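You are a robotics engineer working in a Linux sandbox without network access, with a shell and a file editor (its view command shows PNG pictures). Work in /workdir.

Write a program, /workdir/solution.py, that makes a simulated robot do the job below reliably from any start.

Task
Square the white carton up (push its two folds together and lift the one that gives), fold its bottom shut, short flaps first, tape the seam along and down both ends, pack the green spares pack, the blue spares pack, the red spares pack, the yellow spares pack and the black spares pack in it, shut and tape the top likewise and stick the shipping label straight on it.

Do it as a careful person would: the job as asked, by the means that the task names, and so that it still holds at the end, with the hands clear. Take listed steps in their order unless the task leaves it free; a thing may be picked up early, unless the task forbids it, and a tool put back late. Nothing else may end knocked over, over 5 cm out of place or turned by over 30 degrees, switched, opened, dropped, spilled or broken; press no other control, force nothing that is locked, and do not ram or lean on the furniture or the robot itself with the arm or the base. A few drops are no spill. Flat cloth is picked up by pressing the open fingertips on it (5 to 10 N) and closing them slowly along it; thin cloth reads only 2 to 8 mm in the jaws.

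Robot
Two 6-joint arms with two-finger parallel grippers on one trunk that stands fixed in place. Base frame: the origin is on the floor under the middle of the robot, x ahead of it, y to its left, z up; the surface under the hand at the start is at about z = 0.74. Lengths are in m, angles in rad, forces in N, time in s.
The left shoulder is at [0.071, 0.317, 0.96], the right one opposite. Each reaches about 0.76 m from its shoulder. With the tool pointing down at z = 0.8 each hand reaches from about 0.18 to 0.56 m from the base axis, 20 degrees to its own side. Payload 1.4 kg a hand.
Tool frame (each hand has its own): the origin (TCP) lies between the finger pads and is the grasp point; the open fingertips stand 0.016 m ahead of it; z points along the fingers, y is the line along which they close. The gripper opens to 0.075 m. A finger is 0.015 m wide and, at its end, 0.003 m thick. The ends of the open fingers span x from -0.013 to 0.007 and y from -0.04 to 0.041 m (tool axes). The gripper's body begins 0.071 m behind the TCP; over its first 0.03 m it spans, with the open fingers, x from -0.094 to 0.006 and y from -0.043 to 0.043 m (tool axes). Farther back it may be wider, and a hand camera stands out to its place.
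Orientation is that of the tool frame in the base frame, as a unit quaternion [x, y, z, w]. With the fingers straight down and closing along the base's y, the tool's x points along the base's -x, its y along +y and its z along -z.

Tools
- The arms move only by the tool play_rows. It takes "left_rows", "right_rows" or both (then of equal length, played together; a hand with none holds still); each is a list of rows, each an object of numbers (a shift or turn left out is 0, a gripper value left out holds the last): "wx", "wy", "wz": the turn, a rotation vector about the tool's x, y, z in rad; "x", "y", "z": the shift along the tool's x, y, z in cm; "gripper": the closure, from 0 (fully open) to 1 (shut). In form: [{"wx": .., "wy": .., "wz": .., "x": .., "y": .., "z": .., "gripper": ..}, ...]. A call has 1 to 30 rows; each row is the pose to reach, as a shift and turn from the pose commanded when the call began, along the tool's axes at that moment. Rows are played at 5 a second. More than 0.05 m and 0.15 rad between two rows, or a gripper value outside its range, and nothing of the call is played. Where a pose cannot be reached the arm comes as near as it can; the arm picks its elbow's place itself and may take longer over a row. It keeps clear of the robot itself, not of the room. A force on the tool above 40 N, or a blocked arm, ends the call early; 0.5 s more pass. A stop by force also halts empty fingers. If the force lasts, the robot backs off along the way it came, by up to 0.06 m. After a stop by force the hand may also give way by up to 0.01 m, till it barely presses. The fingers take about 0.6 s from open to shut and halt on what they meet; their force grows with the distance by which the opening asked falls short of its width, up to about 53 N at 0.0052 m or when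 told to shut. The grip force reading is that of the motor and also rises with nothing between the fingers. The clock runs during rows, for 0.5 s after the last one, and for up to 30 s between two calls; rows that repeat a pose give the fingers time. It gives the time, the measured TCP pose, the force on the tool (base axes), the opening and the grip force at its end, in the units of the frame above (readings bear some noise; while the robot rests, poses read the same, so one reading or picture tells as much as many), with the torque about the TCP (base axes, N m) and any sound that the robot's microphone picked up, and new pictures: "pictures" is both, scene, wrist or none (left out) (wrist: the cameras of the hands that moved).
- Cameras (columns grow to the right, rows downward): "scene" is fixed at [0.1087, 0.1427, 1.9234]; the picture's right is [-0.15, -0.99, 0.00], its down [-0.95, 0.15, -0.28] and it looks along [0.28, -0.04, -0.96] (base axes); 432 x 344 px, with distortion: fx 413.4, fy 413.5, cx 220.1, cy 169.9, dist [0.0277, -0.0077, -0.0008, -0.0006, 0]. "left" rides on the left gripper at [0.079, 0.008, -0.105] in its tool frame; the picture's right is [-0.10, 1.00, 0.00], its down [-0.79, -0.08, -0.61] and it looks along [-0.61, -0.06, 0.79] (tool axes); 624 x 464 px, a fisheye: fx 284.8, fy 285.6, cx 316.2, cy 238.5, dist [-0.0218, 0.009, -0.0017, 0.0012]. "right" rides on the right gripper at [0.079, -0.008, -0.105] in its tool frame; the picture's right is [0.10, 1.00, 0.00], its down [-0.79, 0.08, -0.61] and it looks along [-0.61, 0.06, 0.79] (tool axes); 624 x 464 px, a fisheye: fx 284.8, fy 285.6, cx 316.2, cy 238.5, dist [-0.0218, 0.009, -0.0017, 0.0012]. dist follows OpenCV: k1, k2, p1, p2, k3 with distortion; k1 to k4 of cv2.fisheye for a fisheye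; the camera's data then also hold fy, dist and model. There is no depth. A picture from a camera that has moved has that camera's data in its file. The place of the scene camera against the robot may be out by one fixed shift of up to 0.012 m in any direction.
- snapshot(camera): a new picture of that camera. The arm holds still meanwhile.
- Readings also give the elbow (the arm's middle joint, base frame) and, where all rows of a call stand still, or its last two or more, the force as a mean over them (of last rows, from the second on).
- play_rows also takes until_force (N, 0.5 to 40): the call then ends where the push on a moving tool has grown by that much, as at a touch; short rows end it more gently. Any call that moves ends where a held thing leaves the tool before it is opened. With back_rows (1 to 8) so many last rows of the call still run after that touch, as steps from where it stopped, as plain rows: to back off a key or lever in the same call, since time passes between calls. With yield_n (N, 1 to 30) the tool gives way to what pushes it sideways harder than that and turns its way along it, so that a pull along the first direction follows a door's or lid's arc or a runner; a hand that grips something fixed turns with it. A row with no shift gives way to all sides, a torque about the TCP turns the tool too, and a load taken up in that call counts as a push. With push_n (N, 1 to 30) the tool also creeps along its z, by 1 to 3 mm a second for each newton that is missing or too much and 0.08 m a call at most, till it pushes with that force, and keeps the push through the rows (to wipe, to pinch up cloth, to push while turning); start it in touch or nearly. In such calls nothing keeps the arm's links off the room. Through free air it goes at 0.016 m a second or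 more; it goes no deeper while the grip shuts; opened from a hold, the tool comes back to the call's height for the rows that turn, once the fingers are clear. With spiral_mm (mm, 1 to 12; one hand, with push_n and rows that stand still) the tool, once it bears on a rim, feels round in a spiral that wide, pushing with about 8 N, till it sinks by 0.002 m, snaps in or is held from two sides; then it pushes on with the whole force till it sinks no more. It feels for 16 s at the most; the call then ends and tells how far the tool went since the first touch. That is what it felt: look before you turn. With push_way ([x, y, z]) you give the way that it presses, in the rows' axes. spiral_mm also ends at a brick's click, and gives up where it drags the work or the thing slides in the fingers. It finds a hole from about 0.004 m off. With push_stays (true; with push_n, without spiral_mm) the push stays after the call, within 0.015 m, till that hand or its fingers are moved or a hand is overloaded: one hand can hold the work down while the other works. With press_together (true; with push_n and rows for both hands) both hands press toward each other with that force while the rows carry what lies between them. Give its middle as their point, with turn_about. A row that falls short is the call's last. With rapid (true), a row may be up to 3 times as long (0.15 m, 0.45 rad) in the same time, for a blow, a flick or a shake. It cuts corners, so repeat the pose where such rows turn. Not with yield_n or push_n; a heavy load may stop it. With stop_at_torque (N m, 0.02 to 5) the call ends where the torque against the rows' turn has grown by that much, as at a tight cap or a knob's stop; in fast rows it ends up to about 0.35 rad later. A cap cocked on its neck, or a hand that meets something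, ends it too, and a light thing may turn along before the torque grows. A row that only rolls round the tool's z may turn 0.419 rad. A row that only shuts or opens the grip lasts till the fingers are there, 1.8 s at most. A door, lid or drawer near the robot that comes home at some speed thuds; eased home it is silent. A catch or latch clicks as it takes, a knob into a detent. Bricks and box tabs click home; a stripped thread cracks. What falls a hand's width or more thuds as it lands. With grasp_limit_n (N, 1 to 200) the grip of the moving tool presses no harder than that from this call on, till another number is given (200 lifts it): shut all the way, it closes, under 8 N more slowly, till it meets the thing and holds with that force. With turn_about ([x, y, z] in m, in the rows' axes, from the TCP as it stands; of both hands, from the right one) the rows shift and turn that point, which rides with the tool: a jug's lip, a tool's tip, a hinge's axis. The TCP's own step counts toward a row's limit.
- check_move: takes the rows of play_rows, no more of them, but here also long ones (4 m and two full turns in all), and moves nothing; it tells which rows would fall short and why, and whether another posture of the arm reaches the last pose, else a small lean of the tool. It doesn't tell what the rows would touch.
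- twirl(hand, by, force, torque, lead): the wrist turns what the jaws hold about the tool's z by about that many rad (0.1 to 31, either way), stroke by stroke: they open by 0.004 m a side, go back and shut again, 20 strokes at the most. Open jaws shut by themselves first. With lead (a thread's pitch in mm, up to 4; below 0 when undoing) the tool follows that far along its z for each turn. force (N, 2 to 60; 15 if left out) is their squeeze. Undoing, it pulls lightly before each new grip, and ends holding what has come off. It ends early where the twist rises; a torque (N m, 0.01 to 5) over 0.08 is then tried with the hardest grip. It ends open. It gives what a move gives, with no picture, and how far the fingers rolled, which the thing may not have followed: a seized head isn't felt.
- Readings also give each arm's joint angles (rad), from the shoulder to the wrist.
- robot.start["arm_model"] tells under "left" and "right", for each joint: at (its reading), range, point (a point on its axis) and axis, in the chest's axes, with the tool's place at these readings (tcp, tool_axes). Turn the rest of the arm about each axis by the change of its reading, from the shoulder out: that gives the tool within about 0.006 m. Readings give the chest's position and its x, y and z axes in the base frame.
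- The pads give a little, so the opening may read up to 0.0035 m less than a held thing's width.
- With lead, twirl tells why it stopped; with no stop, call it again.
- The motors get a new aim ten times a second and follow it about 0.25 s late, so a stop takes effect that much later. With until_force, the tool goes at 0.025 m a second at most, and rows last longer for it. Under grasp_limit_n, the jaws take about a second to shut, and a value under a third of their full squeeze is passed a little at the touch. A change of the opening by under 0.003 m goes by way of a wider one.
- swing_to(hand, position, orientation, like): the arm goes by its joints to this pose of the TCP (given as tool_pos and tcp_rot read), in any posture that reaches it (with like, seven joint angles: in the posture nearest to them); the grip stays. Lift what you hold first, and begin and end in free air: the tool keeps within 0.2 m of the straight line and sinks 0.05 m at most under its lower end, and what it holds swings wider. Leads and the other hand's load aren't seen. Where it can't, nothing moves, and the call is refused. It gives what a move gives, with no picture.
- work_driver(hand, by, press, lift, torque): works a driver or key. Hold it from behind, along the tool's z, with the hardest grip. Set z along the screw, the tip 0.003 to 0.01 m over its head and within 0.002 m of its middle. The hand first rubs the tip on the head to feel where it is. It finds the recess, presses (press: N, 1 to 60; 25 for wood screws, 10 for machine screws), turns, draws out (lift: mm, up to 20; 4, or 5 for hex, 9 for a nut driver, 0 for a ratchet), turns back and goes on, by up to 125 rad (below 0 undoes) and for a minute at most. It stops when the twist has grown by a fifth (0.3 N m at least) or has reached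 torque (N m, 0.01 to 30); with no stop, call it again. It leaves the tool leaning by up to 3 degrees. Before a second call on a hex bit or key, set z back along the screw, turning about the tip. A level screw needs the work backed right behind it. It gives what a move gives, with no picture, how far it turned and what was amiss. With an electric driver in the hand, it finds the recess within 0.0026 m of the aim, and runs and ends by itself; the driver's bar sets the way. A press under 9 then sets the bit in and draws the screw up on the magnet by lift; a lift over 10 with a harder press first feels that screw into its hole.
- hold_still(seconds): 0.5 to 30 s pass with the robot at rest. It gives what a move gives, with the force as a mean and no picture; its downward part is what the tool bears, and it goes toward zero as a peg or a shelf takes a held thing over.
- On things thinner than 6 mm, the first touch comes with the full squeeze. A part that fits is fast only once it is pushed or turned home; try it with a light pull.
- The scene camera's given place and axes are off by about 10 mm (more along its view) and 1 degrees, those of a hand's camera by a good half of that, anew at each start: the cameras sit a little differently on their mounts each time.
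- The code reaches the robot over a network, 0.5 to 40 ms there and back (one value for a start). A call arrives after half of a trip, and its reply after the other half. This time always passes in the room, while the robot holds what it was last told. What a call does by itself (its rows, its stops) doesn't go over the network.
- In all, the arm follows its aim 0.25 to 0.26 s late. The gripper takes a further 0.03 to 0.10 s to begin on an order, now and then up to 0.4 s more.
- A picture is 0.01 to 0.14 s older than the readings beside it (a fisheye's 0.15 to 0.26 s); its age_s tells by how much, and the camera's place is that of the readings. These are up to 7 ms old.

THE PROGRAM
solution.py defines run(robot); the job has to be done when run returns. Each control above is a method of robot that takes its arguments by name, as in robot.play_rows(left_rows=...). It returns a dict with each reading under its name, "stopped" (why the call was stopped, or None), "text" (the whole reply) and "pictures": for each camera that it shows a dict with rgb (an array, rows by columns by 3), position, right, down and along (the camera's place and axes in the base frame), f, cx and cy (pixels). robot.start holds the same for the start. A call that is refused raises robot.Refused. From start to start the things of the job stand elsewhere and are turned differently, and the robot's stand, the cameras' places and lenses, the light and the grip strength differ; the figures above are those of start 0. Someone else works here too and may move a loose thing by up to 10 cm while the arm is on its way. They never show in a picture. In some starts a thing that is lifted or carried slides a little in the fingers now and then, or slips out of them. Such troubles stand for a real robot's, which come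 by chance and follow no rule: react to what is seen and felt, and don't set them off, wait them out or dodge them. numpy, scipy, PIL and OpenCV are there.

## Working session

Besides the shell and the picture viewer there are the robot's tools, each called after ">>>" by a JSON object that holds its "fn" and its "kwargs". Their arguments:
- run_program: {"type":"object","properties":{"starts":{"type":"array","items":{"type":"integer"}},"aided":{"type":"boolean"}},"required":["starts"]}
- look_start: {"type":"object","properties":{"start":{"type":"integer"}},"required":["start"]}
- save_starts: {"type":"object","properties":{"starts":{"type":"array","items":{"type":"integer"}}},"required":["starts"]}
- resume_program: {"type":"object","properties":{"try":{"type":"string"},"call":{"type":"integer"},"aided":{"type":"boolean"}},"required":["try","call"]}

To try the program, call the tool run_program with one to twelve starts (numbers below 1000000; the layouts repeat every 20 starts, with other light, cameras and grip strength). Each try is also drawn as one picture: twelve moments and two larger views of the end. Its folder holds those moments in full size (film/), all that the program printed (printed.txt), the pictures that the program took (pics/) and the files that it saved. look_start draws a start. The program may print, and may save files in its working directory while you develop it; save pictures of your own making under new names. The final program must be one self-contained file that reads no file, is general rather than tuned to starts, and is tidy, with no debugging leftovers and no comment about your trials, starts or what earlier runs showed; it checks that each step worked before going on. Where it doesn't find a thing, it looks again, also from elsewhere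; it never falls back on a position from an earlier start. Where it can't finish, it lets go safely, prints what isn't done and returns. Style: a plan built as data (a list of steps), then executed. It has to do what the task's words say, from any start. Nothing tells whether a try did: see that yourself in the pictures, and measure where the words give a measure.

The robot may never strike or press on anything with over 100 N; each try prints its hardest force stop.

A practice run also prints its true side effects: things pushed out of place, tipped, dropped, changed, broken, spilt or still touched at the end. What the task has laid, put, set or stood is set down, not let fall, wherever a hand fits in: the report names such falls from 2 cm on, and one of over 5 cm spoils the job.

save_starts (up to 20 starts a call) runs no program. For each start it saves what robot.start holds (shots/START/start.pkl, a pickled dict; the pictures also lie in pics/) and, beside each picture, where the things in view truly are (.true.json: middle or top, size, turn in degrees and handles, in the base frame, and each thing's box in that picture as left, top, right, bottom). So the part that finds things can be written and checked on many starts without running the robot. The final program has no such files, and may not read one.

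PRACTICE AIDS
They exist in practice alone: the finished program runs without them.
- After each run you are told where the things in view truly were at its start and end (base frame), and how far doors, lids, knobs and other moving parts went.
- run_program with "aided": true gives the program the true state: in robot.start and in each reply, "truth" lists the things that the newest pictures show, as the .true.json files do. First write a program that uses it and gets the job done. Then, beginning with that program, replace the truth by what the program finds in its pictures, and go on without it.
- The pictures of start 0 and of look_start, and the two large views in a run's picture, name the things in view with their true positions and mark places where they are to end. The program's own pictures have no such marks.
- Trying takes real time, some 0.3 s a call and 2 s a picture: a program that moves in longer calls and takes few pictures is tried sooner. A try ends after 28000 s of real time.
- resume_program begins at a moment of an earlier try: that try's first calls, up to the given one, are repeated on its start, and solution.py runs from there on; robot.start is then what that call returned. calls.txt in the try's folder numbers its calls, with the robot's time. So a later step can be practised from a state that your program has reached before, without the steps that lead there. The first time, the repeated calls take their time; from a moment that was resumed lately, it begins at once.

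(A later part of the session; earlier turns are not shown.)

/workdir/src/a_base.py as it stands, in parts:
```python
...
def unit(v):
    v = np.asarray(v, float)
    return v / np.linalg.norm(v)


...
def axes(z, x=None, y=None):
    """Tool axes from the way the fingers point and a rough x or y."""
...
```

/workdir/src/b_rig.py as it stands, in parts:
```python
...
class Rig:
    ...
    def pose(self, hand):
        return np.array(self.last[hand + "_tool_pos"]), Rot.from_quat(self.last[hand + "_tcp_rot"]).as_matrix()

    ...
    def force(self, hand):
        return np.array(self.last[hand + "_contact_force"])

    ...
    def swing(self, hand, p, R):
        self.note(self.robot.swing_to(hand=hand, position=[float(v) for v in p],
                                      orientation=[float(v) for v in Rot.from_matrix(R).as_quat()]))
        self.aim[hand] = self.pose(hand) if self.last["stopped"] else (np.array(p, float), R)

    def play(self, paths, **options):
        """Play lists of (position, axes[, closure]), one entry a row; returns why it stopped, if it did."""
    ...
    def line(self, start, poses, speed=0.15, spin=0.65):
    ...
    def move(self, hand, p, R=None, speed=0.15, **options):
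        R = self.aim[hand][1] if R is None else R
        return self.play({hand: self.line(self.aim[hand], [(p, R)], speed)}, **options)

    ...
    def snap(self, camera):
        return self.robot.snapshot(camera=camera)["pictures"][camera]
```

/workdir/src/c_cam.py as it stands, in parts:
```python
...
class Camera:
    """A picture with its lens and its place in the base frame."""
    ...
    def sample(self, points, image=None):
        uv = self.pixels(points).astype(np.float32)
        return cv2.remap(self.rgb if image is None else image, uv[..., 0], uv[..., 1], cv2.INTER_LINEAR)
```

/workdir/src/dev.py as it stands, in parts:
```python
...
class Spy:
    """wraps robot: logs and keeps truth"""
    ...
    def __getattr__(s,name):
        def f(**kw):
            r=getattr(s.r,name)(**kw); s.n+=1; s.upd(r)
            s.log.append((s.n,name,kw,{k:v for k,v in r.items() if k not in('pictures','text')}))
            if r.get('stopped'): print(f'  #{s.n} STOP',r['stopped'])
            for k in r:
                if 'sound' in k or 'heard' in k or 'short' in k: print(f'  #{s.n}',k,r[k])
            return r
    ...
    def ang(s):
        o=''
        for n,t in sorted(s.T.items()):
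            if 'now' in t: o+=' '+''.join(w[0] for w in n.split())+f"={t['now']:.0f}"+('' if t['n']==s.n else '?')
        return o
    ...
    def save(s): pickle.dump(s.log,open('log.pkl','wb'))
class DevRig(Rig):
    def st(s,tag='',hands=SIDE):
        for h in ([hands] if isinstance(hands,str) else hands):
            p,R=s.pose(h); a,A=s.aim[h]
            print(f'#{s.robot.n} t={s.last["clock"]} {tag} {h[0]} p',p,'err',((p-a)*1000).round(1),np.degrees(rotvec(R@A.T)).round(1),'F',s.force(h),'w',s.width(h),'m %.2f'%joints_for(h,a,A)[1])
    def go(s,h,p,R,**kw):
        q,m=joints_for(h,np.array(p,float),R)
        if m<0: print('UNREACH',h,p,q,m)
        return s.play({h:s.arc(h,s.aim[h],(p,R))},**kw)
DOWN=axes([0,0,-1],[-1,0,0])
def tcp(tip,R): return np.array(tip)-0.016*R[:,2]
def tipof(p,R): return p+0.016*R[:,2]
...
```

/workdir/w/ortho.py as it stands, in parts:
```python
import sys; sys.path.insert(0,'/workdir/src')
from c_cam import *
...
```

>>> {"fn": "run_program", "kwargs": {"starts": [19], "aided": true}}

```text
start 19: the program ran to its end; ended at 59 s after 48 calls; force stops 8, the hardest at 50 N; side effects: ship carton is still touched; ship carton back is still touched; ship carton left is still touched; picture: runs/010_start19/film.png
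truly, at the start (base frame, m): white carton middle [0.4, 0.14, 0.742], turned -90.0 degrees; spares pack middle [0.382, 0.518, 0.76], turned -97.0 degrees; white carton inside top [0.355, 0.14, 0.828], turned -90.0 degrees; spares pack middle [0.264, 0.4, 0.756], turned -23.0 degrees; spares pack middle [0.488, 0.441, 0.753], turned -74.0 degrees; spares pack middle [0.598, 0.386, 0.755], turned 80.0 degrees; spares pack middle [0.48, 0.308, 0.752], turned 174.0 degrees; shipping label middle [0.505, -0.405, 0.815], turned -90.0 degrees; white carton back bottom flap middle [0.306, -0.03, 0.752], turned to 0.0 degrees (shut 90.0, open 0.0); white carton back wall middle [0.4, -0.03, 0.752], turned to 178.0 degrees (shut 90.0, open 0.0); white carton front bottom flap middle [0.306, 0.14, 0.742], turned to 0.0 degrees (shut 90.0, open 0.0); white carton left bottom flap middle [0.31, 0.175, 0.749], turned to 0.0 degrees (shut 90.0, open 0.0); white carton back top flap middle [0.494, -0.03, 0.752], turned to 0.0 degrees (shut 90.0, open 0.0); white carton left wall middle [0.4, 0.175, 0.749], turned to 2.0 degrees (shut 90.0, open 0.0); white carton front top flap middle [0.494, 0.14, 0.742], turned to 0.0 degrees (shut 90.0, open 0.0); white carton left top flap middle [0.49, 0.175, 0.749], turned to 0.0 degrees (shut 90.0, open 0.0)
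truly, at the end (base frame, m): white carton middle [0.407, 0.139, 0.742], turned -89.0 degrees; spares pack middle [0.382, 0.518, 0.76], turned -97.0 degrees; white carton inside top [0.362, 0.138, 0.829], turned -89.0 degrees; spares pack middle [0.264, 0.4, 0.756], turned -23.0 degrees; spares pack middle [0.488, 0.441, 0.753], turned -74.0 degrees; spares pack middle [0.598, 0.386, 0.755], turned 80.0 degrees; spares pack middle [0.478, 0.29, 0.752], turned 175.0 degrees; shipping label middle [0.505, -0.405, 0.815], turned -90.0 degrees; white carton left wall middle [0.406, 0.174, 0.749], turned to 2.0 degrees (shut 90.0, open 0.0); white carton right wall middle [0.41, -0.066, 0.744], turned to 2.0 degrees (shut 90.0, open 0.0); white carton left bottom flap middle [0.316, 0.173, 0.749], turned to 0.0 degrees (shut 90.0, open 0.0); white carton right bottom flap middle [0.32, -0.067, 0.744], turned to -0.0 degrees (shut 90.0, open 0.0); white carton back wall middle [0.409, -0.031, 0.751], turned to 178.0 degrees (shut 90.0, open 0.0); white carton left top flap middle [0.496, 0.175, 0.749], turned to 0.0 degrees (shut 90.0, open 0.0); white carton right top flap middle [0.5, -0.065, 0.744], turned to -0.0 degrees (shut 90.0, open 0.0); white carton back bottom flap middle [0.315, -0.032, 0.751], turned to 0.0 degrees (shut 90.0, open 0.0)
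truly, parts that move: white carton back bottom flap turns from 90 (shut) to 0 (open) degrees: 0 at the start, 0 to 0 on the way, 0 at the end; white carton back wall turns from 90 (shut) to 0 (open) degrees: 178 at the start, 178 to 178 on the way, 178 at the end; white carton front bottom flap turns from 90 (shut) to 0 (open) degrees: 0 at the start, 0 to 0.1 on the way, 0.1 at the end; white carton left bottom flap turns from 90 (shut) to 0 (open) degrees: 0 at the start, 0 to 0 on the way, 0 at the end; white carton back top flap turns from 90 (shut) to 0 (open) degrees: 0 at the start, 0 to 0 on the way, 0 at the end; white carton left wall turns from 90 (shut) to 0 (open) degrees: 2 at the start, 2 to 2 on the way, 2 at the end; white carton front top flap turns from 90 (shut) to 0 (open) degrees: 0 at the start, 0 to 0 on the way, 0 at the end; white carton left top flap turns from 90 (shut) to 0 (open) degrees: 0 at the start, 0 to 0 on the way, 0 at the end
 F [2.  8.6 2.3] [ 1.2 -7.5  2.8] p [0.259 0.743] [-0.151  0.747]
5 lw 2.0 [0.404, 0.086, 0.75] F [ 1.8 17.2  2.6] [  3.1 -19.2   5.5] p [0.257 0.743] [-0.148  0.748]
12 lw 2.0 [0.404, 0.086, 0.75] F [ 1.6 26.   6. ] [ -1.2 -30.3   9.3] p [0.255 0.743] [-0.145  0.749]
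  #29 STOP stopped in row 4 (right hand): the force on the tool passed its limit at 45 N (the readings are from after the stop); the commanded pose is now the measured one
20 lw 2.0 [0.404, 0.087, 0.75] F [1.6 5.7 3.3] [-0.9 -8.5  5.2] p [0.259 0.742] [-0.149  0.747]
  #30 STOP stopped in row 9 (right hand): the force on the tool passed its limit at 46 N (the readings are from after the stop); the commanded pose is now the measured one
28 lw 2.0 [0.404, 0.088, 0.75] F [0.5 7.9 5.1] [-1.8 -5.3  1. ] p [0.261 0.742] [-0.147  0.745]
0.004 lw 2.0 [0.406, 0.088, 0.75] F [ 3.3 10.2  4.3] [ 4.3 -8.3  2.4] p [0.261 0.744] [-0.149  0.747]
5 lw 2.0 [0.406, 0.088, 0.75] F [ 2.3 18.3  4.1] [  2.3 -19.8   6.9] p [0.259 0.745] [-0.147  0.747]
12 lw 2.0 [0.406, 0.088, 0.75] F [ 0.7 29.1  9.3] [  3.7 -34.1   9.4] p [0.256 0.745] [-0.143  0.748]
  #37 STOP stopped in row 4 (right hand): the force on the tool passed its limit at 44 N (the readings are from after the stop); the commanded pose is now the measured one
20 lw 2.0 [0.406, 0.088, 0.75] F [-1.3  7.1  5. ] [-1.8 -8.5  4.3] p [0.261 0.744] [-0.148  0.746]
  #38 STOP stopped in row 9 (right hand): the force on the tool passed its limit at 49 N (the readings are from after the stop); the commanded pose is now the measured one
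28 lw 2.0 [0.407, 0.09, 0.75] F [-1.9  5.   4.5] [-0.3 -8.7  4.3] p [0.263 0.745] [-0.146  0.745]
0.01 lw 2.0 [0.408, 0.086, 0.75] F [ 2.3 10.2  2.7] [-0.2 -8.8  6.3] p [0.26  0.744] [-0.15   0.752]
5 lw 2.0 [0.408, 0.086, 0.75] F [ 2.3 16.3  4.6] [  2.6 -19.7   7.9] p [0.258 0.745] [-0.147  0.752]
12 lw 2.0 [0.408, 0.087, 0.75] F [ 1.1 27.3  6.9] [ -1.3 -32.3  12.5] p [0.255 0.744] [-0.143  0.753]
  #45 STOP stopped in row 3 (right hand): the force on the tool passed its limit at 44 N (the readings are from after the stop); the commanded pose is now the measured one
20 lw 2.0 [0.408, 0.087, 0.75] F [-2.4  5.5  4.5] [  1.3 -10.6   5.3] p [0.26  0.743] [-0.148  0.752]
  #46 STOP stopped in row 9 (right hand): the force on the tool passed its limit at 46 N (the readings are from after the stop); the commanded pose is now the measured one
28 lw 2.0 [0.407, 0.089, 0.75] F [-0.4  6.5  4.5] [ 1.9 -9.9  4.8] p [0.261 0.743] [-0.145  0.753]
```

```bash
cd /workdir; python3 -c "
import json
for t in json.load(open('shots/8/pics/000_scene.true.json'))['things']: print(t['name'],t.get('centre'),t.get('pivot'),t.get('handles'),t.get('yaw'))
"
cat > solution.py <<'E'
import sys; sys.path.insert(0,'/workdir/src')
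from dev import *
def run(robot):
    S=Spy(robot); g=DevRig(S)
    g.swing('right',[0.3,-0.3,0.95],DOWN); g.swing('left',[0.3,0.4,0.95],DOWN)
    g.snap('scene')
    c=np.array(S.T['back wall']['centre']); X,Y=c[0],c[1]
    g.play({'left':[(*g.aim['left'],1)],'right':[(*g.aim['right'],1)]})
    RL=axes([.3,-.6,-1],[-1,0,0]); RR=axes([1.1,0,-1],[0,-1,0])
    g.go('left',tcp([X+.04,Y+.11,0.785],RL),RL); g.go('right',tcp([X-.15,Y+.02,0.775],RR),RR)
    g.move('left',tcp([X+.04,Y+.11,0.73],RL),speed=.015,until_force=8); g.move('right',tcp([X-.15,Y+.02,0.73],RR),speed=.015,until_force=6)
    zr=tipof(*g.pose('right'))[2]; print(zr)
    g.move('left',g.aim['left'][0]-[0,0,.005]); g.st()
    def rep(t): print(t,S.ang(),S.T['back wall']['centre'],g.force('right'))
    g.move('right',tcp([X-.15,Y+.02,zr+.003],RR)); g.move('right',tcp([X-.125,Y+.02,zr+.003],RR),speed=.02); g.snap('right'); rep(0); g.st()
    def at(a,r=.07): return np.array([X-.05-r*np.cos(rad(a)),Y+.02,zr+.006+r*np.sin(rad(a))])
    for a in [10,20,30,10,45,20,60,30,90,60,30]:
        g.move('right',tcp(at(a),RR),speed=.04); rep(a)
        if a in (30,90): g.snap('right')
    g.snap('left')
    S.hold_still(seconds=10); rep('wait')
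E
```

```text
spares pack [0.627, 0.457, 0.76] None None -72.0
white carton inside None None None -90.0
spares pack [0.443, 0.406, 0.756] None None -91.0
spares pack [0.563, 0.341, 0.753] None None -177.0
spares pack [0.49, 0.57, 0.755] None None 68.0
spares pack [0.674, 0.292, 0.752] None None -99.0
shipping label [0.605, -0.355, 0.815] None None -90.0
white carton back bottom flap [0.406, 0.02, 0.752] [0.449, 0.02, 0.752] [[0.371, -0.019, 0.752]] None
white carton right bottom flap [0.41, -0.015, 0.745] [0.453, -0.015, 0.745] [[0.375, 0.012, 0.744]] None
white carton back wall [0.5, 0.02, 0.752] [0.5, -0.1, 0.75] None None
white carton front bottom flap [0.406, 0.19, 0.742] [0.449, 0.19, 0.742] [[0.371, 0.229, 0.742]] None
white carton left bottom flap [0.41, 0.225, 0.749] [0.453, 0.225, 0.749] [[0.375, 0.198, 0.75]] None
red tape gun [0.513, -0.206, 0.769] None [[0.421, -0.227, 0.769]] 2.0
white carton back top flap [0.594, 0.02, 0.752] [0.551, 0.02, 0.752] [[0.629, 0.02, 0.752]] None
white carton left wall [0.5, 0.225, 0.749] [0.5, 0.14, 0.75] None None
white carton front top flap [0.594, 0.19, 0.742] [0.551, 0.19, 0.742] [[0.629, 0.19, 0.742]] None
```

>>> {"fn": "run_program", "kwargs": {"starts": [8], "aided": true}}

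```text
start 8: the program ran to its end; ended at 45 s after 29 calls; force stops 0; side effects: ship carton back is still touched; picture: runs/011_start8/film.png
truly, at the start (base frame, m): spares pack middle [0.627, 0.457, 0.76], turned -72.0 degrees; white carton inside top [0.455, 0.19, 0.828], turned -90.0 degrees; spares pack middle [0.443, 0.406, 0.756], turned -91.0 degrees; spares pack middle [0.563, 0.341, 0.753], turned -177.0 degrees; spares pack middle [0.49, 0.57, 0.755], turned 68.0 degrees; spares pack middle [0.674, 0.292, 0.752], turned -99.0 degrees; shipping label middle [0.605, -0.355, 0.815], turned -90.0 degrees; white carton back bottom flap middle [0.406, 0.02, 0.752], turned to 0.0 degrees (shut 90.0, open 0.0); white carton right bottom flap middle [0.41, -0.015, 0.745], turned to -0.0 degrees (shut 90.0, open 0.0); white carton back wall middle [0.5, 0.02, 0.752], turned to 178.0 degrees (shut 90.0, open 0.0); white carton front bottom flap middle [0.406, 0.19, 0.742], turned to 0.0 degrees (shut 90.0, open 0.0); white carton left bottom flap middle [0.41, 0.225, 0.749], turned to 0.0 degrees (shut 90.0, open 0.0); red tape gun middle [0.513, -0.206, 0.769], turned 2.0 degrees; white carton back top flap middle [0.594, 0.02, 0.752], turned to 0.0 degrees (shut 90.0, open 0.0); white carton left wall middle [0.5, 0.225, 0.749], turned to 2.0 degrees (shut 90.0, open 0.0); white carton front top flap middle [0.594, 0.19, 0.742], turned to 0.0 degrees (shut 90.0, open 0.0)
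truly, at the end (base frame, m): white carton middle [0.515, 0.188, 0.742], turned -86.0 degrees; spares pack middle [0.627, 0.457, 0.76], turned -72.0 degrees; white carton inside top [0.471, 0.185, 0.828], turned -86.0 degrees; spares pack middle [0.563, 0.341, 0.753], turned -177.0 degrees; spares pack middle [0.49, 0.57, 0.755], turned 68.0 degrees; spares pack middle [0.674, 0.292, 0.752], turned -99.0 degrees; shipping label middle [0.605, -0.355, 0.815], turned -90.0 degrees; white carton back bottom flap middle [0.433, 0.013, 0.751], turned to 0.3 degrees (shut 90.0, open 0.0); white carton right bottom flap middle [0.439, -0.022, 0.745], turned to 0.1 degrees (shut 90.0, open 0.0); white carton front top flap middle [0.609, 0.195, 0.742], turned to 1.0 degrees (shut 90.0, open 0.0); white carton left wall middle [0.513, 0.224, 0.749], turned to 2.0 degrees (shut 90.0, open 0.0); white carton left top flap middle [0.603, 0.23, 0.749], turned to -0.9 degrees (shut 90.0, open 0.0); white carton back wall middle [0.527, 0.019, 0.752], turned to 178.0 degrees (shut 90.0, open 0.0); white carton front bottom flap middle [0.422, 0.182, 0.742], turned to 0.0 degrees (shut 90.0, open 0.0); white carton back top flap middle [0.62, 0.025, 0.752], turned to -1.0 degrees (shut 90.0, open 0.0); white carton left bottom flap middle [0.423, 0.217, 0.749], turned to 0.1 degrees (shut 90.0, open 0.0)
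truly, parts that move: white carton back bottom flap turns from 90 (shut) to 0 (open) degrees: 0 at the start, -13.8 to 0.3 on the way, 0.3 at the end; white carton right bottom flap turns from 90 (shut) to 0 (open) degrees: -0 at the start, -0 to 0.1 on the way, 0.1 at the end; white carton back wall turns from 90 (shut) to 0 (open) degrees: 178 at the start, 178 to 178 on the way, 178 at the end; white carton front bottom flap turns from 90 (shut) to 0 (open) degrees: 0 at the start, 0 to 0 on the way, 0 at the end; white carton left bottom flap turns from 90 (shut) to 0 (open) degrees: 0 at the start, 0 to 0.1 on the way, 0.1 at the end; white carton back top flap turns from 90 (shut) to 0 (open) degrees: 0 at the start, -3.7 to 0 on the way, -1 at the end; white carton left wall turns from 90 (shut) to 0 (open) degrees: 2 at the start, 2 to 2 on the way, 2 at the end; white carton front top flap turns from 90 (shut) to 0 (open) degrees: 0 at the start, 0 to 5.3 on the way, 1 at the end
  #7 STOP stopped in row 12 (left hand): the force on the tool changed by as much as was asked; the commanded pose now lies on the row's line, as far along as the tool got
  #8 STOP stopped in row 11 (right hand): the force on the tool changed by as much as was asked; the commanded pose now lies on the row's line, as far along as the tool got
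0.7523383304870497
#9 t=15.5  l p [0.535 0.138 0.774] err [-1.   0.1  4.5] [-0.4  0.2 -0.2] F [-1.8  1.1  4.4] w 0.0 m 1.06
#9 t=15.5  r p [0.336 0.038 0.763] err [-2.4 -2.1  0. ] [-0.6 -0.  -0.3] F [-1.2 -0.6  1. ] w 0.0 m 0.77
0  bbf=-0 btf=0 bw=178 fbf=0 ftf=0 lbf=0 ltf=0 lw=2 rbf=-0 [0.51, 0.02, 0.752] [-3.6 -4.6  1.9]
#12 t=18.2  l p [0.54  0.138 0.774] err [ 3.6 -0.2  4.7] [-0.7 -1.  -0.1] F [-1.4  0.   3. ] w 0.0 m 1.06
#12 t=18.2  r p [0.358 0.035 0.765] err [-5.3 -5.1 -1.1] [-0.4  1.  -0.8] F [-3.6 -4.6  1.9] w 0.0 m 0.80
10  bbf=-3 btf=-0 bw=178 fbf=0 ftf=0 lbf=0 ltf=-0 lw=2 rbf=-0 [0.514, 0.02, 0.752] [-1.7 -1.5 -4.3]
20  bbf=-7 btf=-1 bw=178 fbf=0 ftf=2 lbf=0 ltf=-1 lw=2 rbf=-0 [0.514, 0.02, 0.753] [-1.5 -1.6 -5.6]
30  bbf=-10 btf=-3 bw=178 fbf=0 ftf=3 lbf=0 ltf=-3 lw=2 rbf=-0 [0.516, 0.02, 0.755] [-1.9 -1.4 -5.8]
10  bbf=-4 btf=-2 bw=178 fbf=0 ftf=2 lbf=0 ltf=-2 lw=2 rbf=-0 [0.516, 0.021, 0.754] [-2.3 -1.1  1. ]
45  bbf=-12 btf=-4 bw=178 fbf=0 ftf=5 lbf=0 ltf=-4 lw=2 rbf=-0 [0.523, 0.019, 0.758] [-3.3 -2.8 -5.6]
20  bbf=-6 btf=-3 bw=178 fbf=0 ftf=4 lbf=0 ltf=-3 lw=2 rbf=-0 [0.519, 0.021, 0.755] [-0.6 -2.7  0.4]
60  bbf=-14 btf=-4 bw=178 fbf=0 ftf=5 lbf=0 ltf=-5 lw=2 rbf=-0 [0.534, 0.019, 0.76] [-5.1 -3.5 -6.1]
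30  bbf=0 btf=-1 bw=178 fbf=0 ftf=1 lbf=0 ltf=-1 lw=2 rbf=0 [0.527, 0.019, 0.752] [ 0.2 -0.6  2.3]
90  bbf=0 btf=-1 bw=178 fbf=0 ftf=1 lbf=0 ltf=-1 lw=2 rbf=0 [0.527, 0.019, 0.752] [-1.8 -4.1  0.6]
60  bbf=0 btf=-1 bw=178 fbf=0 ftf=1 lbf=0 ltf=-1 lw=2 rbf=0 [0.527, 0.019, 0.752] [ 2.   4.1 -2.1]
30  bbf=0 btf=-1 bw=178 fbf=0 ftf=1 lbf=0 ltf=-1 lw=2 rbf=0 [0.527, 0.019, 0.752] [0.3 0.5 1.5]
wait  bbf=0 btf=-1 bw=178 fbf=0 ftf=1 lbf=0? ltf=-1 lw=2 rbf=0 [0.527, 0.019, 0.752] [0.3 0.5 1.5]
```

```bash
cd /workdir; sed -n 10,20p runs/010_start19/calls.txt; cat > solution.py <<'E'
import sys; sys.path.insert(0,'/workdir/src')
from dev import *
def run(robot):
    S=Spy(robot); g=DevRig(S)
    RL=rx(rad(-45))@DOWN; RR=rx(rad(45))@DOWN
    X=0.40
    g.aim={'left':(tcp([X,0.275,0.775],RL),RL),'right':(tcp([X,-0.165,0.775],RR),RR)}
    zl,zr=0.743,0.7425
    g.snap('right')
    def rep(t): print(t,'lw',S.T['left wall']['now'],S.T['left wall']['pivot'],'F',g.force('left'),g.force('right'),'p',tipof(*g.pose('left'))[1:],tipof(*g.pose('right'))[1:])
    def both(dl,dr,hl,hr,f=0):
        P={}
        for h,t,R,s in(('left',[X,0.26-dl,zl+hl],RL,-1),('right',[X,-0.15+dr,zr+hr],RR,1)):
            p=tcp(t,R); k=p-R@[CRANK,0,HAND]; Q=rx(s*f*0.0129)
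            P[h]=g.line(g.aim[h],[(k+Q@(p-k)+[0,s*f*0.0007,0],Q@R)],.04)
        g.play(P)
    for hr in [0.006,0.009,0.003]:
        both(-.015,-.015,.001,hr); both(-.001,-.001,.001,hr); rep(hr)
        for f,up in [(5,.01),(10,.02),(15,.03),(20,.04),(25,.05)]:
            both(.0,.0,.001,hr+up,f); rep(f)
            if S.T['left wall']['now']>5: g.snap('scene'); return
        g.snap('right'); g.snap('left')
        both(0,0,.001,hr)
E
```

```text
10 14.6 s play_rows
11 15.8 s play_rows
12 17.5 s play_rows
13 20.6 s play_rows
14 24.1 s play_rows
15 27.5 s play_rows
16 27.5 s snapshot
17 28.3 s play_rows
18 29.2 s play_rows
19 30.4 s play_rows
20 31.5 s play_rows
```

>>> {"fn": "resume_program", "kwargs": {"try": "010_start19", "call": 13, "aided": true}}

```text
start 19: the program ran to its end; ended at 27 s after 7 calls; force stops 0; side effects: ship carton is still touched; ship carton right is still touched; ship carton left is still touched; spare fuses is still touched; picture: runs/012_start19/film.png
truly, at the start (base frame, m): white carton middle [0.4, 0.14, 0.742], turned -90.0 degrees; spares pack middle [0.382, 0.518, 0.76], turned -97.0 degrees; white carton inside top [0.355, 0.14, 0.828], turned -90.0 degrees; spares pack middle [0.264, 0.4, 0.756], turned -23.0 degrees; spares pack middle [0.488, 0.441, 0.753], turned -74.0 degrees; spares pack middle [0.598, 0.386, 0.755], turned 80.0 degrees; spares pack middle [0.48, 0.308, 0.752], turned 174.0 degrees; shipping label middle [0.505, -0.405, 0.815], turned -90.0 degrees; white carton back bottom flap middle [0.306, -0.03, 0.752], turned to 0.0 degrees (shut 90.0, open 0.0); white carton back wall middle [0.4, -0.03, 0.752], turned to 178.0 degrees (shut 90.0, open 0.0); white carton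 front bottom flap middle [0.306, 0.14, 0.742], turned to 0.0 degrees (shut 90.0, open 0.0); white carton left bottom flap middle [0.31, 0.175, 0.749], turned to 0.0 degrees (shut 90.0, open 0.0); white carton back top flap middle [0.494, -0.03, 0.752], turned to 0.0 degrees (shut 90.0, open 0.0); white carton left wall middle [0.4, 0.175, 0.749], turned to 2.0 degrees (shut 90.0, open 0.0); white carton front top flap middle [0.494, 0.14, 0.742], turned to 0.0 degrees (shut 90.0, open 0.0); white carton left top flap middle [0.49, 0.175, 0.749], turned to 0.0 degrees (shut 90.0, open 0.0)
truly, at the end (base frame, m): white carton middle [0.404, 0.137, 0.742], turned -90.0 degrees; spares pack middle [0.382, 0.518, 0.76], turned -97.0 degrees; white carton inside top [0.359, 0.137, 0.829], turned -90.0 degrees; spares pack middle [0.264, 0.4, 0.756], turned -23.0 degrees; spares pack middle [0.488, 0.441, 0.753], turned -74.0 degrees; spares pack middle [0.598, 0.386, 0.755], turned 80.0 degrees; spares pack middle [0.482, 0.299, 0.752], turned 174.0 degrees; shipping label middle [0.505, -0.405, 0.815], turned -90.0 degrees; white carton left wall middle [0.404, 0.175, 0.763], turned to 11.9 degrees (shut 90.0, open 0.0); white carton right wall middle [0.404, -0.066, 0.759], turned to 11.9 degrees (shut 90.0, open 0.0); white carton left top flap middle [0.494, 0.175, 0.763], turned to 0.0 degrees (shut 90.0, open 0.0); white carton left bottom flap middle [0.314, 0.175, 0.763], turned to 0.0 degrees (shut 90.0, open 0.0); white carton back wall middle [0.404, -0.029, 0.781], turned to 168.1 degrees (shut 90.0, open 0.0); white carton right bottom flap middle [0.314, -0.066, 0.759], turned to -0.0 degrees (shut 90.0, open 0.0); white carton back top flap middle [0.498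, -0.029, 0.781], turned to 0.0 degrees (shut 90.0, open 0.0); white carton front top flap middle [0.498, 0.137, 0.742], turned to -0.0 degrees (shut 90.0, open 0.0)
truly, parts that move: white carton back bottom flap turns from 90 (shut) to 0 (open) degrees: 0 at the start, 0 to 0 on the way, 0 at the end; white carton back wall turns from 90 (shut) to 0 (open) degrees: 178 at the start, 168.1 to 178 on the way, 168.1 at the end; white carton front bottom flap turns from 90 (shut) to 0 (open) degrees: 0 at the start, 0 to 0 on the way, 0 at the end; white carton left bottom flap turns from 90 (shut) to 0 (open) degrees: 0 at the start, 0 to 0 on the way, 0 at the end; white carton back top flap turns from 90 (shut) to 0 (open) degrees: 0 at the start, 0 to 0 on the way, 0 at the end; white carton left wall turns from 90 (shut) to 0 (open) degrees: 2 at the start, 2 to 11.9 on the way, 11.9 at the end; white carton front top flap turns from 90 (shut) to 0 (open) degrees: 0 at the start, 0 to 0 on the way, -0 at the end; white carton left top flap turns from 90 (shut) to 0 (open) degrees: 0 at the start, 0 to 0 on the way, 0 at the end
0.006 lw 2.0 [0.4, 0.087, 0.75] F [ 2.8  3.2 -0.6] [ 1.3 -1.7  0.4] p [0.263 0.744] [-0.154  0.747]
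5 lw 2.0 [0.4, 0.087, 0.753] F [-2.7  3.5  0.5] [ 3.8 -6.1 -3.4] p [0.26  0.744] [-0.15   0.755]
10 lw 2.5 [0.401, 0.087, 0.758] F [-0.2 10.7  0.2] [ 0.6 -9.4 -1.9] p [0.259 0.744] [-0.148  0.765]
15 lw 11.9 [0.404, 0.091, 0.779] F [-4.3 13.8  1.2] [  2.3 -16.2  -0.8] p [0.259 0.744] [-0.143  0.779]
```

```bash
cd /workdir; cat >> src/dev.py <<'E'
import glob,os,functools,traceback
def session(fn):
    """decorator: builds spy and rig, restores the commanded poses on resume, saves logs"""
    def run(robot):
        S=Spy(robot); g=DevRig(S); marks=[]
        key=lambda r:np.r_[r['clock']*.01,r['left_tool_pos'],r['right_tool_pos']]
        if robot.start.get('clock',0)>0:
            best=(9,None)
            for f in sorted(glob.glob('/workdir/runs/*/aims.pkl'))[-40:]:
                for k,a in pickle.load(open(f,'rb')):
                    d=np.abs(k-key(robot.start)).max()
                    if d<=best[0]: best=(d,a)
            if best[0]<.003: g.aim=dict(best[1])
            else: print('NO AIM',best[0])
        for name in('play','swing'):
            def w(*a,_f=getattr(g,name),**k):
                r=_f(*a,**k); marks.append((key(g.last),dict(g.aim))); return r
            setattr(g,name,w)
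        try: fn(S,g)
        except Exception: print(traceback.format_exc()[-900:])
        finally:
            pickle.dump(marks,open('aims.pkl','wb')); S.save(); print('real',round(time.time()-S.t0))
    return run
E
sed -i "s/if r.get('stopped'): print(f'  #{s.n} STOP',r\['stopped'\])/if r.get('stopped') and 'as was asked' not in r['stopped']: print(f'  #{s.n} STOP',r['stopped'][:110])/" src/dev.py
cat > solution.py <<'E'
import sys; sys.path.insert(0,'/workdir/src')
from dev import *
@session
def run(S,g):
    RL=rx(rad(-45))@DOWN; RR=rx(rad(45))@DOWN
    X=0.40
    zl,zr=0.743,0.7425
    def pose(t,R,F):
        p=tcp(t,R); k=p-R@[CRANK,0,HAND]; Q=cv2.Rodrigues(np.cross(np.array(t)-k,F)/10)[0]
        return k+Q@(p-k)+np.array(F)*0.0007,Q@R
    for h,t,R,s in(('left',[X,0.26,zl+.001],RL,-1),('right',[X,-0.15,zr+.036],RR,1)):
        p=tcp(t,R); k=p-R@[CRANK,0,HAND]; Q=rx(s*15*0.0129); g.aim[h]=(k+Q@(p-k)+[0,s*15*0.0007,0],Q@R)
    g.snap('scene')
    def rep(t): print(S.n,t,'lw',S.T['left wall']['now'],S.T['left wall']['pivot'],'F',g.force('left'),g.force('right'),'p',tipof(*g.pose('left'))[1:],tipof(*g.pose('right'))[1:])
    def step(a,f):
        d=np.array([0,-.24-.17*np.cos(rad(a)),.17*np.sin(rad(a))]); L=np.array([X,.26,zl+.001]); u=unit(d)
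        g.play({'left':g.line(g.aim['left'],[pose(L,RL,u*f*[1,1,0])],.04),'right':g.line(g.aim['right'],[pose(L+d,RR,-u*f)],.04)}); rep(a)
    for a in [20,30,45,60,75,90]:
        step(a,6)
    g.snap('right'); g.snap('left'); g.snap('scene')
    for a in [80,70,60,50,40,30,20]: step(a,0)
    g.snap('right');g.snap('scene')
E
```

```text
(no output)
```

>>> {"fn": "resume_program", "kwargs": {"try": "012_start19", "call": 19, "aided": true}}

```text
start 19: the program ran to its end; ended at 46 s after 19 calls; force stops 0; side effects: none; picture: runs/013_start19/film.png
truly, at the start (base frame, m): white carton middle [0.4, 0.14, 0.742], turned -90.0 degrees; spares pack middle [0.382, 0.518, 0.76], turned -97.0 degrees; white carton inside top [0.355, 0.14, 0.828], turned -90.0 degrees; spares pack middle [0.264, 0.4, 0.756], turned -23.0 degrees; spares pack middle [0.488, 0.441, 0.753], turned -74.0 degrees; spares pack middle [0.598, 0.386, 0.755], turned 80.0 degrees; spares pack middle [0.48, 0.308, 0.752], turned 174.0 degrees; shipping label middle [0.505, -0.405, 0.815], turned -90.0 degrees; white carton back bottom flap middle [0.306, -0.03, 0.752], turned to 0.0 degrees (shut 90.0, open 0.0); white carton back wall middle [0.4, -0.03, 0.752], turned to 178.0 degrees (shut 90.0, open 0.0); white carton front bottom flap middle [0.306, 0.14, 0.742], turned to 0.0 degrees (shut 90.0, open 0.0); white carton left bottom flap middle [0.31, 0.175, 0.749], turned to 0.0 degrees (shut 90.0, open 0.0); white carton back top flap middle [0.494, -0.03, 0.752], turned to 0.0 degrees (shut 90.0, open 0.0); white carton left wall middle [0.4, 0.175, 0.749], turned to 2.0 degrees (shut 90.0, open 0.0); white carton front top flap middle [0.494, 0.14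, 0.742], turned to 0.0 degrees (shut 90.0, open 0.0); white carton left top flap middle [0.49, 0.175, 0.749], turned to 0.0 degrees (shut 90.0, open 0.0)
truly, at the end (base frame, m): white carton middle [0.402, 0.133, 0.742], turned -91.0 degrees; spares pack middle [0.382, 0.518, 0.76], turned -97.0 degrees; white carton inside top [0.357, 0.134, 0.828], turned -91.0 degrees; spares pack middle [0.264, 0.4, 0.756], turned -23.0 degrees; spares pack middle [0.488, 0.441, 0.753], turned -74.0 degrees; spares pack middle [0.598, 0.386, 0.755], turned 80.0 degrees; spares pack middle [0.483, 0.299, 0.752], turned 175.0 degrees; shipping label middle [0.505, -0.405, 0.815], turned -90.0 degrees; white carton left wall middle [0.403, 0.18, 0.787], turned to 29.0 degrees (shut 90.0, open 0.0); white carton right wall middle [0.399, -0.062, 0.783], turned to 29.0 degrees (shut 90.0, open 0.0); white carton left top flap middle [0.493, 0.178, 0.787], turned to 0.0 degrees (shut 90.0, open 0.0); white carton left bottom flap middle [0.313, 0.181, 0.787], turned to 0.0 degrees (shut 90.0, open 0.0); white carton right bottom flap middle [0.309, -0.061, 0.783], turned to -0.0 degrees (shut 90.0, open 0.0); white carton back wall middle [0.4, -0.015, 0.828], turned to 151.0 degrees (shut 90.0, open 0.0); white carton front top flap middle [0.496, 0.132, 0.742], turned to 0.0 degrees (shut 90.0, open 0.0); white carton back top flap middle [0.493, -0.017, 0.828], turned to 0.0 degrees (shut 90.0, open 0.0)
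truly, parts that move: white carton back bottom flap turns from 90 (shut) to 0 (open) degrees: 0 at the start, 0 to 0 on the way, 0 at the end; white carton back wall turns from 90 (shut) to 0 (open) degrees: 178 at the start, 84.6 to 178 on the way, 151 at the end; white carton front bottom flap turns from 90 (shut) to 0 (open) degrees: 0 at the start, 0 to 0.1 on the way, 0.1 at the end; white carton left bottom flap turns from 90 (shut) to 0 (open) degrees: 0 at the start, 0 to 0 on the way, 0 at the end; white carton back top flap turns from 90 (shut) to 0 (open) degrees: 0 at the start, 0 to 0 on the way, 0 at the end; white carton left wall turns from 90 (shut) to 0 (open) degrees: 2 at the start, 2 to 95.4 on the way, 29 at the end; white carton front top flap turns from 90 (shut) to 0 (open) degrees: 0 at the start, 0 to 0 on the way, 0 at the end; white carton left top flap turns from 90 (shut) to 0 (open) degrees: 0 at the start, 0 to 0 on the way, 0 at the end
NO AIM 9
2 20 lw 19.1 [0.404, 0.095, 0.8] F [1.6 9.6 3.2] [  2.5 -11.2  -1.1] p [0.259 0.744] [-0.14   0.799]
3 30 lw 28.7 [0.405, 0.107, 0.826] F [0.6 9.7 3.1] [  0.4 -10.8   1. ] p [0.26  0.744] [-0.128  0.825]
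4 45 lw 44.4 [0.405, 0.135, 0.863] F [-1.9  8.5  2.4] [  1.1 -10.6   5.5] p [0.261 0.743] [-0.099  0.863]
5 60 lw 63.0 [0.405, 0.178, 0.896] F [-2.   6.6  3.1] [ 2.9 -5.6  4.2] p [0.261 0.743] [-0.057  0.898]
6 75 lw 79.6 [0.404, 0.221, 0.913] F [ 1.3  5.8 -0.2] [-2.7 -4.   3.6] p [0.258 0.744] [-0.014  0.916]
7 90 lw 95.3 [0.405, 0.263, 0.918] F [-1.   2.1 -0.4] [-2.7 -2.4  3.9] p [0.257 0.745] [0.028 0.921]
11 80 lw 81.2 [0.404, 0.226, 0.914] F [-1.2 -0.6  0.6] [ 4.1  0.8 -1. ] p [0.262 0.743] [-0.009  0.908]
12 70 lw 70.2 [0.404, 0.195, 0.905] F [-0.7  0.1 -0.2] [ 5.1  1.6 -1. ] p [0.262 0.743] [-0.039  0.899]
13 60 lw 60.6 [0.403, 0.17, 0.893] F [-1.3 -1.  -0.4] [ 4.2  1.2 -0.8] p [0.262 0.743] [-0.066  0.887]
14 50 lw 51.7 [0.402, 0.148, 0.877] F [-0.6 -0.1  0.6] [-1.9  0.   1.9] p [0.262 0.744] [-0.091  0.874]
15 40 lw 42.4 [0.402, 0.128, 0.858] F [-1.6 -0.5  0.4] [-0.7  0.   0.8] p [0.261 0.744] [-0.111  0.853]
16 30 lw 33.1 [0.402, 0.111, 0.837] F [-1.2 -1.7  0. ] [0.5 0.1 1.2] p [0.261 0.744] [-0.128  0.83 ]
17 20 lw 29.0 [0.402, 0.105, 0.826] F [-2.   0.   0.1] [0.3 0.5 2.5] p [0.261 0.744] [-0.141  0.803]
real 20
```

```bash
cd /workdir; cat > solution.py <<'E'
import sys; sys.path.insert(0,'/workdir/src')
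from dev import *
@session
def run(S,g):
    RL=rx(rad(-45))@DOWN; RR=rx(rad(45))@DOWN
    X=0.40
    zl,zr=0.743,0.7425
    def pose(t,R,F):
        p=tcp(t,R); k=p-R@[CRANK,0,HAND]; Q=cv2.Rodrigues(np.cross(np.array(t)-k,F)/10)[0]
        return k+Q@(p-k)+np.array(F)*0.0007,Q@R
    g.snap('scene')
    def rep(t): print(S.n,t,'lw',180-S.T['back wall']['now'],S.T['back wall']['pivot'],'F',g.force('left'),g.force('right'),'p',tipof(*g.pose('right'))[1:])
    def step(a,f,sp=.08):
        d=np.array([0,-.24-.17*np.cos(rad(a)),.17*np.sin(rad(a))]); L=np.array([X,.26,zl+.001]); u=unit(d)
        g.play({'right':g.line(g.aim['right'],[pose(L+d,RR,-u*f)],sp)}); rep(a)
    S.hold_still(seconds=30); S.hold_still(seconds=30)
    for a in [75,60,45,30,20]: step(a,0)
    S.hold_still(seconds=20); rep('wait')
    for a in [30,45,60,75,90]: step(a,7)
    g.move('left',[.35,.42,.92],DOWN); rep('left away')
    for a in [100,110,120,130]: step(a,6,.04)
    g.snap('scene'); g.snap('right')
    for a in [110,90,75,60,45,30]: step(a,0)
E
```

```text
(no output)
```

>>> {"fn": "resume_program", "kwargs": {"try": "013_start19", "call": 26, "aided": true}}

```text
start 19: the program ran to its end; ended at 144 s after 27 calls; force stops 0; side effects: none; picture: runs/014_start19/film.png
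truly, at the start (base frame, m): white carton middle [0.4, 0.14, 0.742], turned -90.0 degrees; spares pack middle [0.382, 0.518, 0.76], turned -97.0 degrees; white carton inside top [0.355, 0.14, 0.828], turned -90.0 degrees; spares pack middle [0.264, 0.4, 0.756], turned -23.0 degrees; spares pack middle [0.488, 0.441, 0.753], turned -74.0 degrees; spares pack middle [0.598, 0.386, 0.755], turned 80.0 degrees; spares pack middle [0.48, 0.308, 0.752], turned 174.0 degrees; shipping label middle [0.505, -0.405, 0.815], turned -90.0 degrees; white carton back bottom flap middle [0.306, -0.03, 0.752], turned to 0.0 degrees (shut 90.0, open 0.0); white carton back wall middle [0.4, -0.03, 0.752], turned to 178.0 degrees (shut 90.0, open 0.0); white carton front bottom flap middle [0.306, 0.14, 0.742], turned to 0.0 degrees (shut 90.0, open 0.0); white carton left bottom flap middle [0.31, 0.175, 0.749], turned to 0.0 degrees (shut 90.0, open 0.0); white carton back top flap middle [0.494, -0.03, 0.752], turned to 0.0 degrees (shut 90.0, open 0.0); white carton left wall middle [0.4, 0.175, 0.749], turned to 2.0 degrees (shut 90.0, open 0.0); white carton front top flap middle [0.494, 0.14, 0.742], turned to 0.0 degrees (shut 90.0, open 0.0); white carton left top flap middle [0.49, 0.175, 0.749], turned to 0.0 degrees (shut 90.0, open 0.0)
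truly, at the end (base frame, m): white carton middle [0.401, 0.266, 0.742], turned -91.0 degrees; spares pack middle [0.382, 0.518, 0.76], turned -97.0 degrees; white carton inside top [0.357, 0.267, 0.828], turned -91.0 degrees; spares pack middle [0.261, 0.418, 0.756], turned -6.0 degrees; spares pack middle [0.492, 0.464, 0.753], turned -82.0 degrees; spares pack middle [0.598, 0.386, 0.755], turned 80.0 degrees; spares pack middle [0.483, 0.405, 0.752], turned 180.0 degrees; shipping label middle [0.505, -0.405, 0.815], turned -90.0 degrees; white carton left bottom flap middle [0.312, 0.323, 0.799], turned to 0.2 degrees (shut 90.0, open 0.0); white carton left wall middle [0.402, 0.322, 0.8], turned to 39.8 degrees (shut 90.0, open 0.0); white carton left top flap middle [0.492, 0.321, 0.8], turned to 0.1 degrees (shut 90.0, open 0.0); white carton right wall middle [0.4, 0.08, 0.797], turned to 39.8 degrees (shut 90.0, open 0.0); white carton front bottom flap middle [0.308, 0.267, 0.742], turned to 0.1 degrees (shut 90.0, open 0.0); white carton right top flap middle [0.489, 0.079, 0.797], turned to -0.0 degrees (shut 90.0, open 0.0); white carton right bottom flap middle [0.31, 0.081, 0.797], turned to -0.0 degrees (shut 90.0, open 0.0); white carton front top flap middle [0.495, 0.265, 0.742], turned to 0.0 degrees (shut 90.0, open 0.0)
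truly, parts that move: white carton back bottom flap turns from 90 (shut) to 0 (open) degrees: 0 at the start, 0 to 0 on the way, 0 at the end; white carton back wall turns from 90 (shut) to 0 (open) degrees: 178 at the start, 83.4 to 178 on the way, 140.2 at the end; white carton front bottom flap turns from 90 (shut) to 0 (open) degrees: 0 at the start, 0 to 0.1 on the way, 0.1 at the end; white carton left bottom flap turns from 90 (shut) to 0 (open) degrees: 0 at the start, 0 to 0.2 on the way, 0.2 at the end; white carton back top flap turns from 90 (shut) to 0 (open) degrees: 0 at the start, 0 to 0 on the way, 0 at the end; white carton left wall turns from 90 (shut) to 0 (open) degrees: 2 at the start, 2 to 96.6 on the way, 39.8 at the end; white carton front top flap turns from 90 (shut) to 0 (open) degrees: 0 at the start, 0 to 0 on the way, 0 at the end; white carton left top flap turns from 90 (shut) to 0 (open) degrees: 0 at the start, 0 to 0.1 on the way, 0.1 at the end
4 75 lw 79.1 [0.402, -0.03, 0.91] F [-1.   1.  -0.7] [ 1.3  0.4 -1. ] p [-0.024  0.904]
5 60 lw 64.2 [0.401, -0.072, 0.895] F [-0.7  1.  -0.9] [ 4.1  0.6 -1.5] p [-0.066  0.888]
6 45 lw 49.30000000000001 [0.399, -0.106, 0.873] F [ 0.1 -0.1 -0.3] [-0.4 -0.4  1.7] p [-0.102  0.864]
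7 30 lw 40.0 [0.399, -0.126, 0.853] F [0.  0.8 0. ] [-0.6 -0.9  2.2] p [-0.128  0.829]
8 20 lw 40.0 [0.399, -0.126, 0.853] F [0.4 0.2 0.1] [0.6 0.4 1.3] p [-0.141  0.803]
9 wait lw 40.0 [0.399, -0.126, 0.853] F [0.4 0.2 0.1] [0.6 0.4 1.3] p [-0.141  0.803]
10 30 lw 40.0 [0.399, -0.126, 0.853] F [-0.4 -0.2  0.6] [ 2.5 -1.1 -1.4] p [-0.115  0.833]
11 45 lw 50.30000000000001 [0.401, -0.101, 0.882] F [-0.9 -0.5  0.5] [ 1.6  0.  -2.9] p [-0.088  0.867]
12 60 lw 64.9 [0.399, -0.064, 0.905] F [-1.   1.2 -0.3] [ 0.3 -1.  -2.6] p [-0.054  0.891]
13 75 lw 78.0 [0.402, -0.022, 0.927] F [-0.9  0.3 -0.7] [-4.6 -2.   0.8] p [-0.015  0.91 ]
14 90 lw 90.3 [0.404, 0.028, 0.946] F [-1.1 -0.5 -0.1] [-4.7 -3.9  1.1] p [0.026 0.913]
15 left away lw 74.0 [0.396, 0.022, 0.907] F [ 1.5 -0.8  0.1] [-3.8 -2.   0.8] p [0.027 0.913]
16 100 lw 72.0 [0.399, 0.049, 0.905] F [ 4.1  0.3 -1. ] [-4.2 -2.3 -0.3] p [0.055 0.911]
17 110 lw 71.8 [0.397, 0.069, 0.905] F [ 3.4 -0.1 -0.8] [-5.5 -3.2  0.1] p [0.08  0.901]
18 120 lw 77.1 [0.399, 0.091, 0.909] F [1.8 0.4 0.1] [-5.4 -3.6  0.9] p [0.106 0.889]
19 130 lw 78.8 [0.4, 0.112, 0.91] F [3.  0.5 0.8] [-4.1 -4.4  0.1] p [0.13  0.871]
22 110 lw 63.2 [0.4, 0.07, 0.895] F [ 2.2 -0.3 -0.3] [ 5.   1.8 -0.5] p [0.078 0.9  ]
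23 90 lw 39.80000000000001 [0.399, 0.016, 0.852] F [ 2.3  0.  -0.8] [4.2 2.  0.3] p [0.02  0.911]
24 75 lw 39.80000000000001 [0.399, 0.016, 0.852] F [ 2.5  1.  -0.8] [ 3.8  1.1 -0.4] p [-0.023  0.905]
25 60 lw 39.80000000000001 [0.399, 0.016, 0.852] F [ 2.2  1.4 -0.8] [ 2.6  1.7 -1. ] p [-0.066  0.888]
26 45 lw 39.80000000000001 [0.399, 0.016, 0.852] F [ 1.8  0.9 -0.3] [-0.3 -0.6  2.2] p [-0.102  0.864]
27 30 lw 39.80000000000001 [0.399, 0.016, 0.852] F [ 1.8  0.1 -0.8] [-0.7 -0.1  1.8] p [-0.127  0.83 ]
real 68
```

```bash
cd /workdir; cat > w/u.py <<'E'
import sys; sys.path.insert(0,'/workdir/src')
from c_cam import *
import json,pickle,glob,os
np.set_printoptions(precision=4,suppress=True,linewidth=200)
def cam(f):
    d=json.load(open(f[:-4]+'.json')); d['rgb']=cv2.imread(f)[...,::-1]; return Camera(d)
E
cat > w/t.py <<'E'
from u import *
ims=[]
for f,cx,cy in [('004_start19/pics/009_right',.413,-.256),('003_start7/pics/006_right',.513,-.256),('004_start19/pics/012_right',.413,-.256)]:
    c=cam(f'/workdir/runs/{f}.png'); c.p[2]-=0.008
    Y,X=np.meshgrid(np.arange(0.09,-0.09,-1/2500),np.arange(-0.18,0.19,1/2500),indexing='ij')
    im=c.sample(np.dstack([X+cx,Y+cy,X*0+0.794]))[...,::-1]; im=(255*(im/255.)**.7).astype(np.uint8).copy()
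    for x in np.arange(-0.18,0.19,0.02):
        for y in np.arange(-0.08,0.09,0.02): cv2.circle(im,(round((x+.18)*2500),round((0.09-y)*2500)),2 if abs(x)<.01 or abs(y)<.01 else 1,(255,0,0),-1)
    ims.append(im)
cv2.imwrite('/workdir/w/a.png',np.vstack(ims))
E
cd w; python3 t.py
```

```text
(no output)
```

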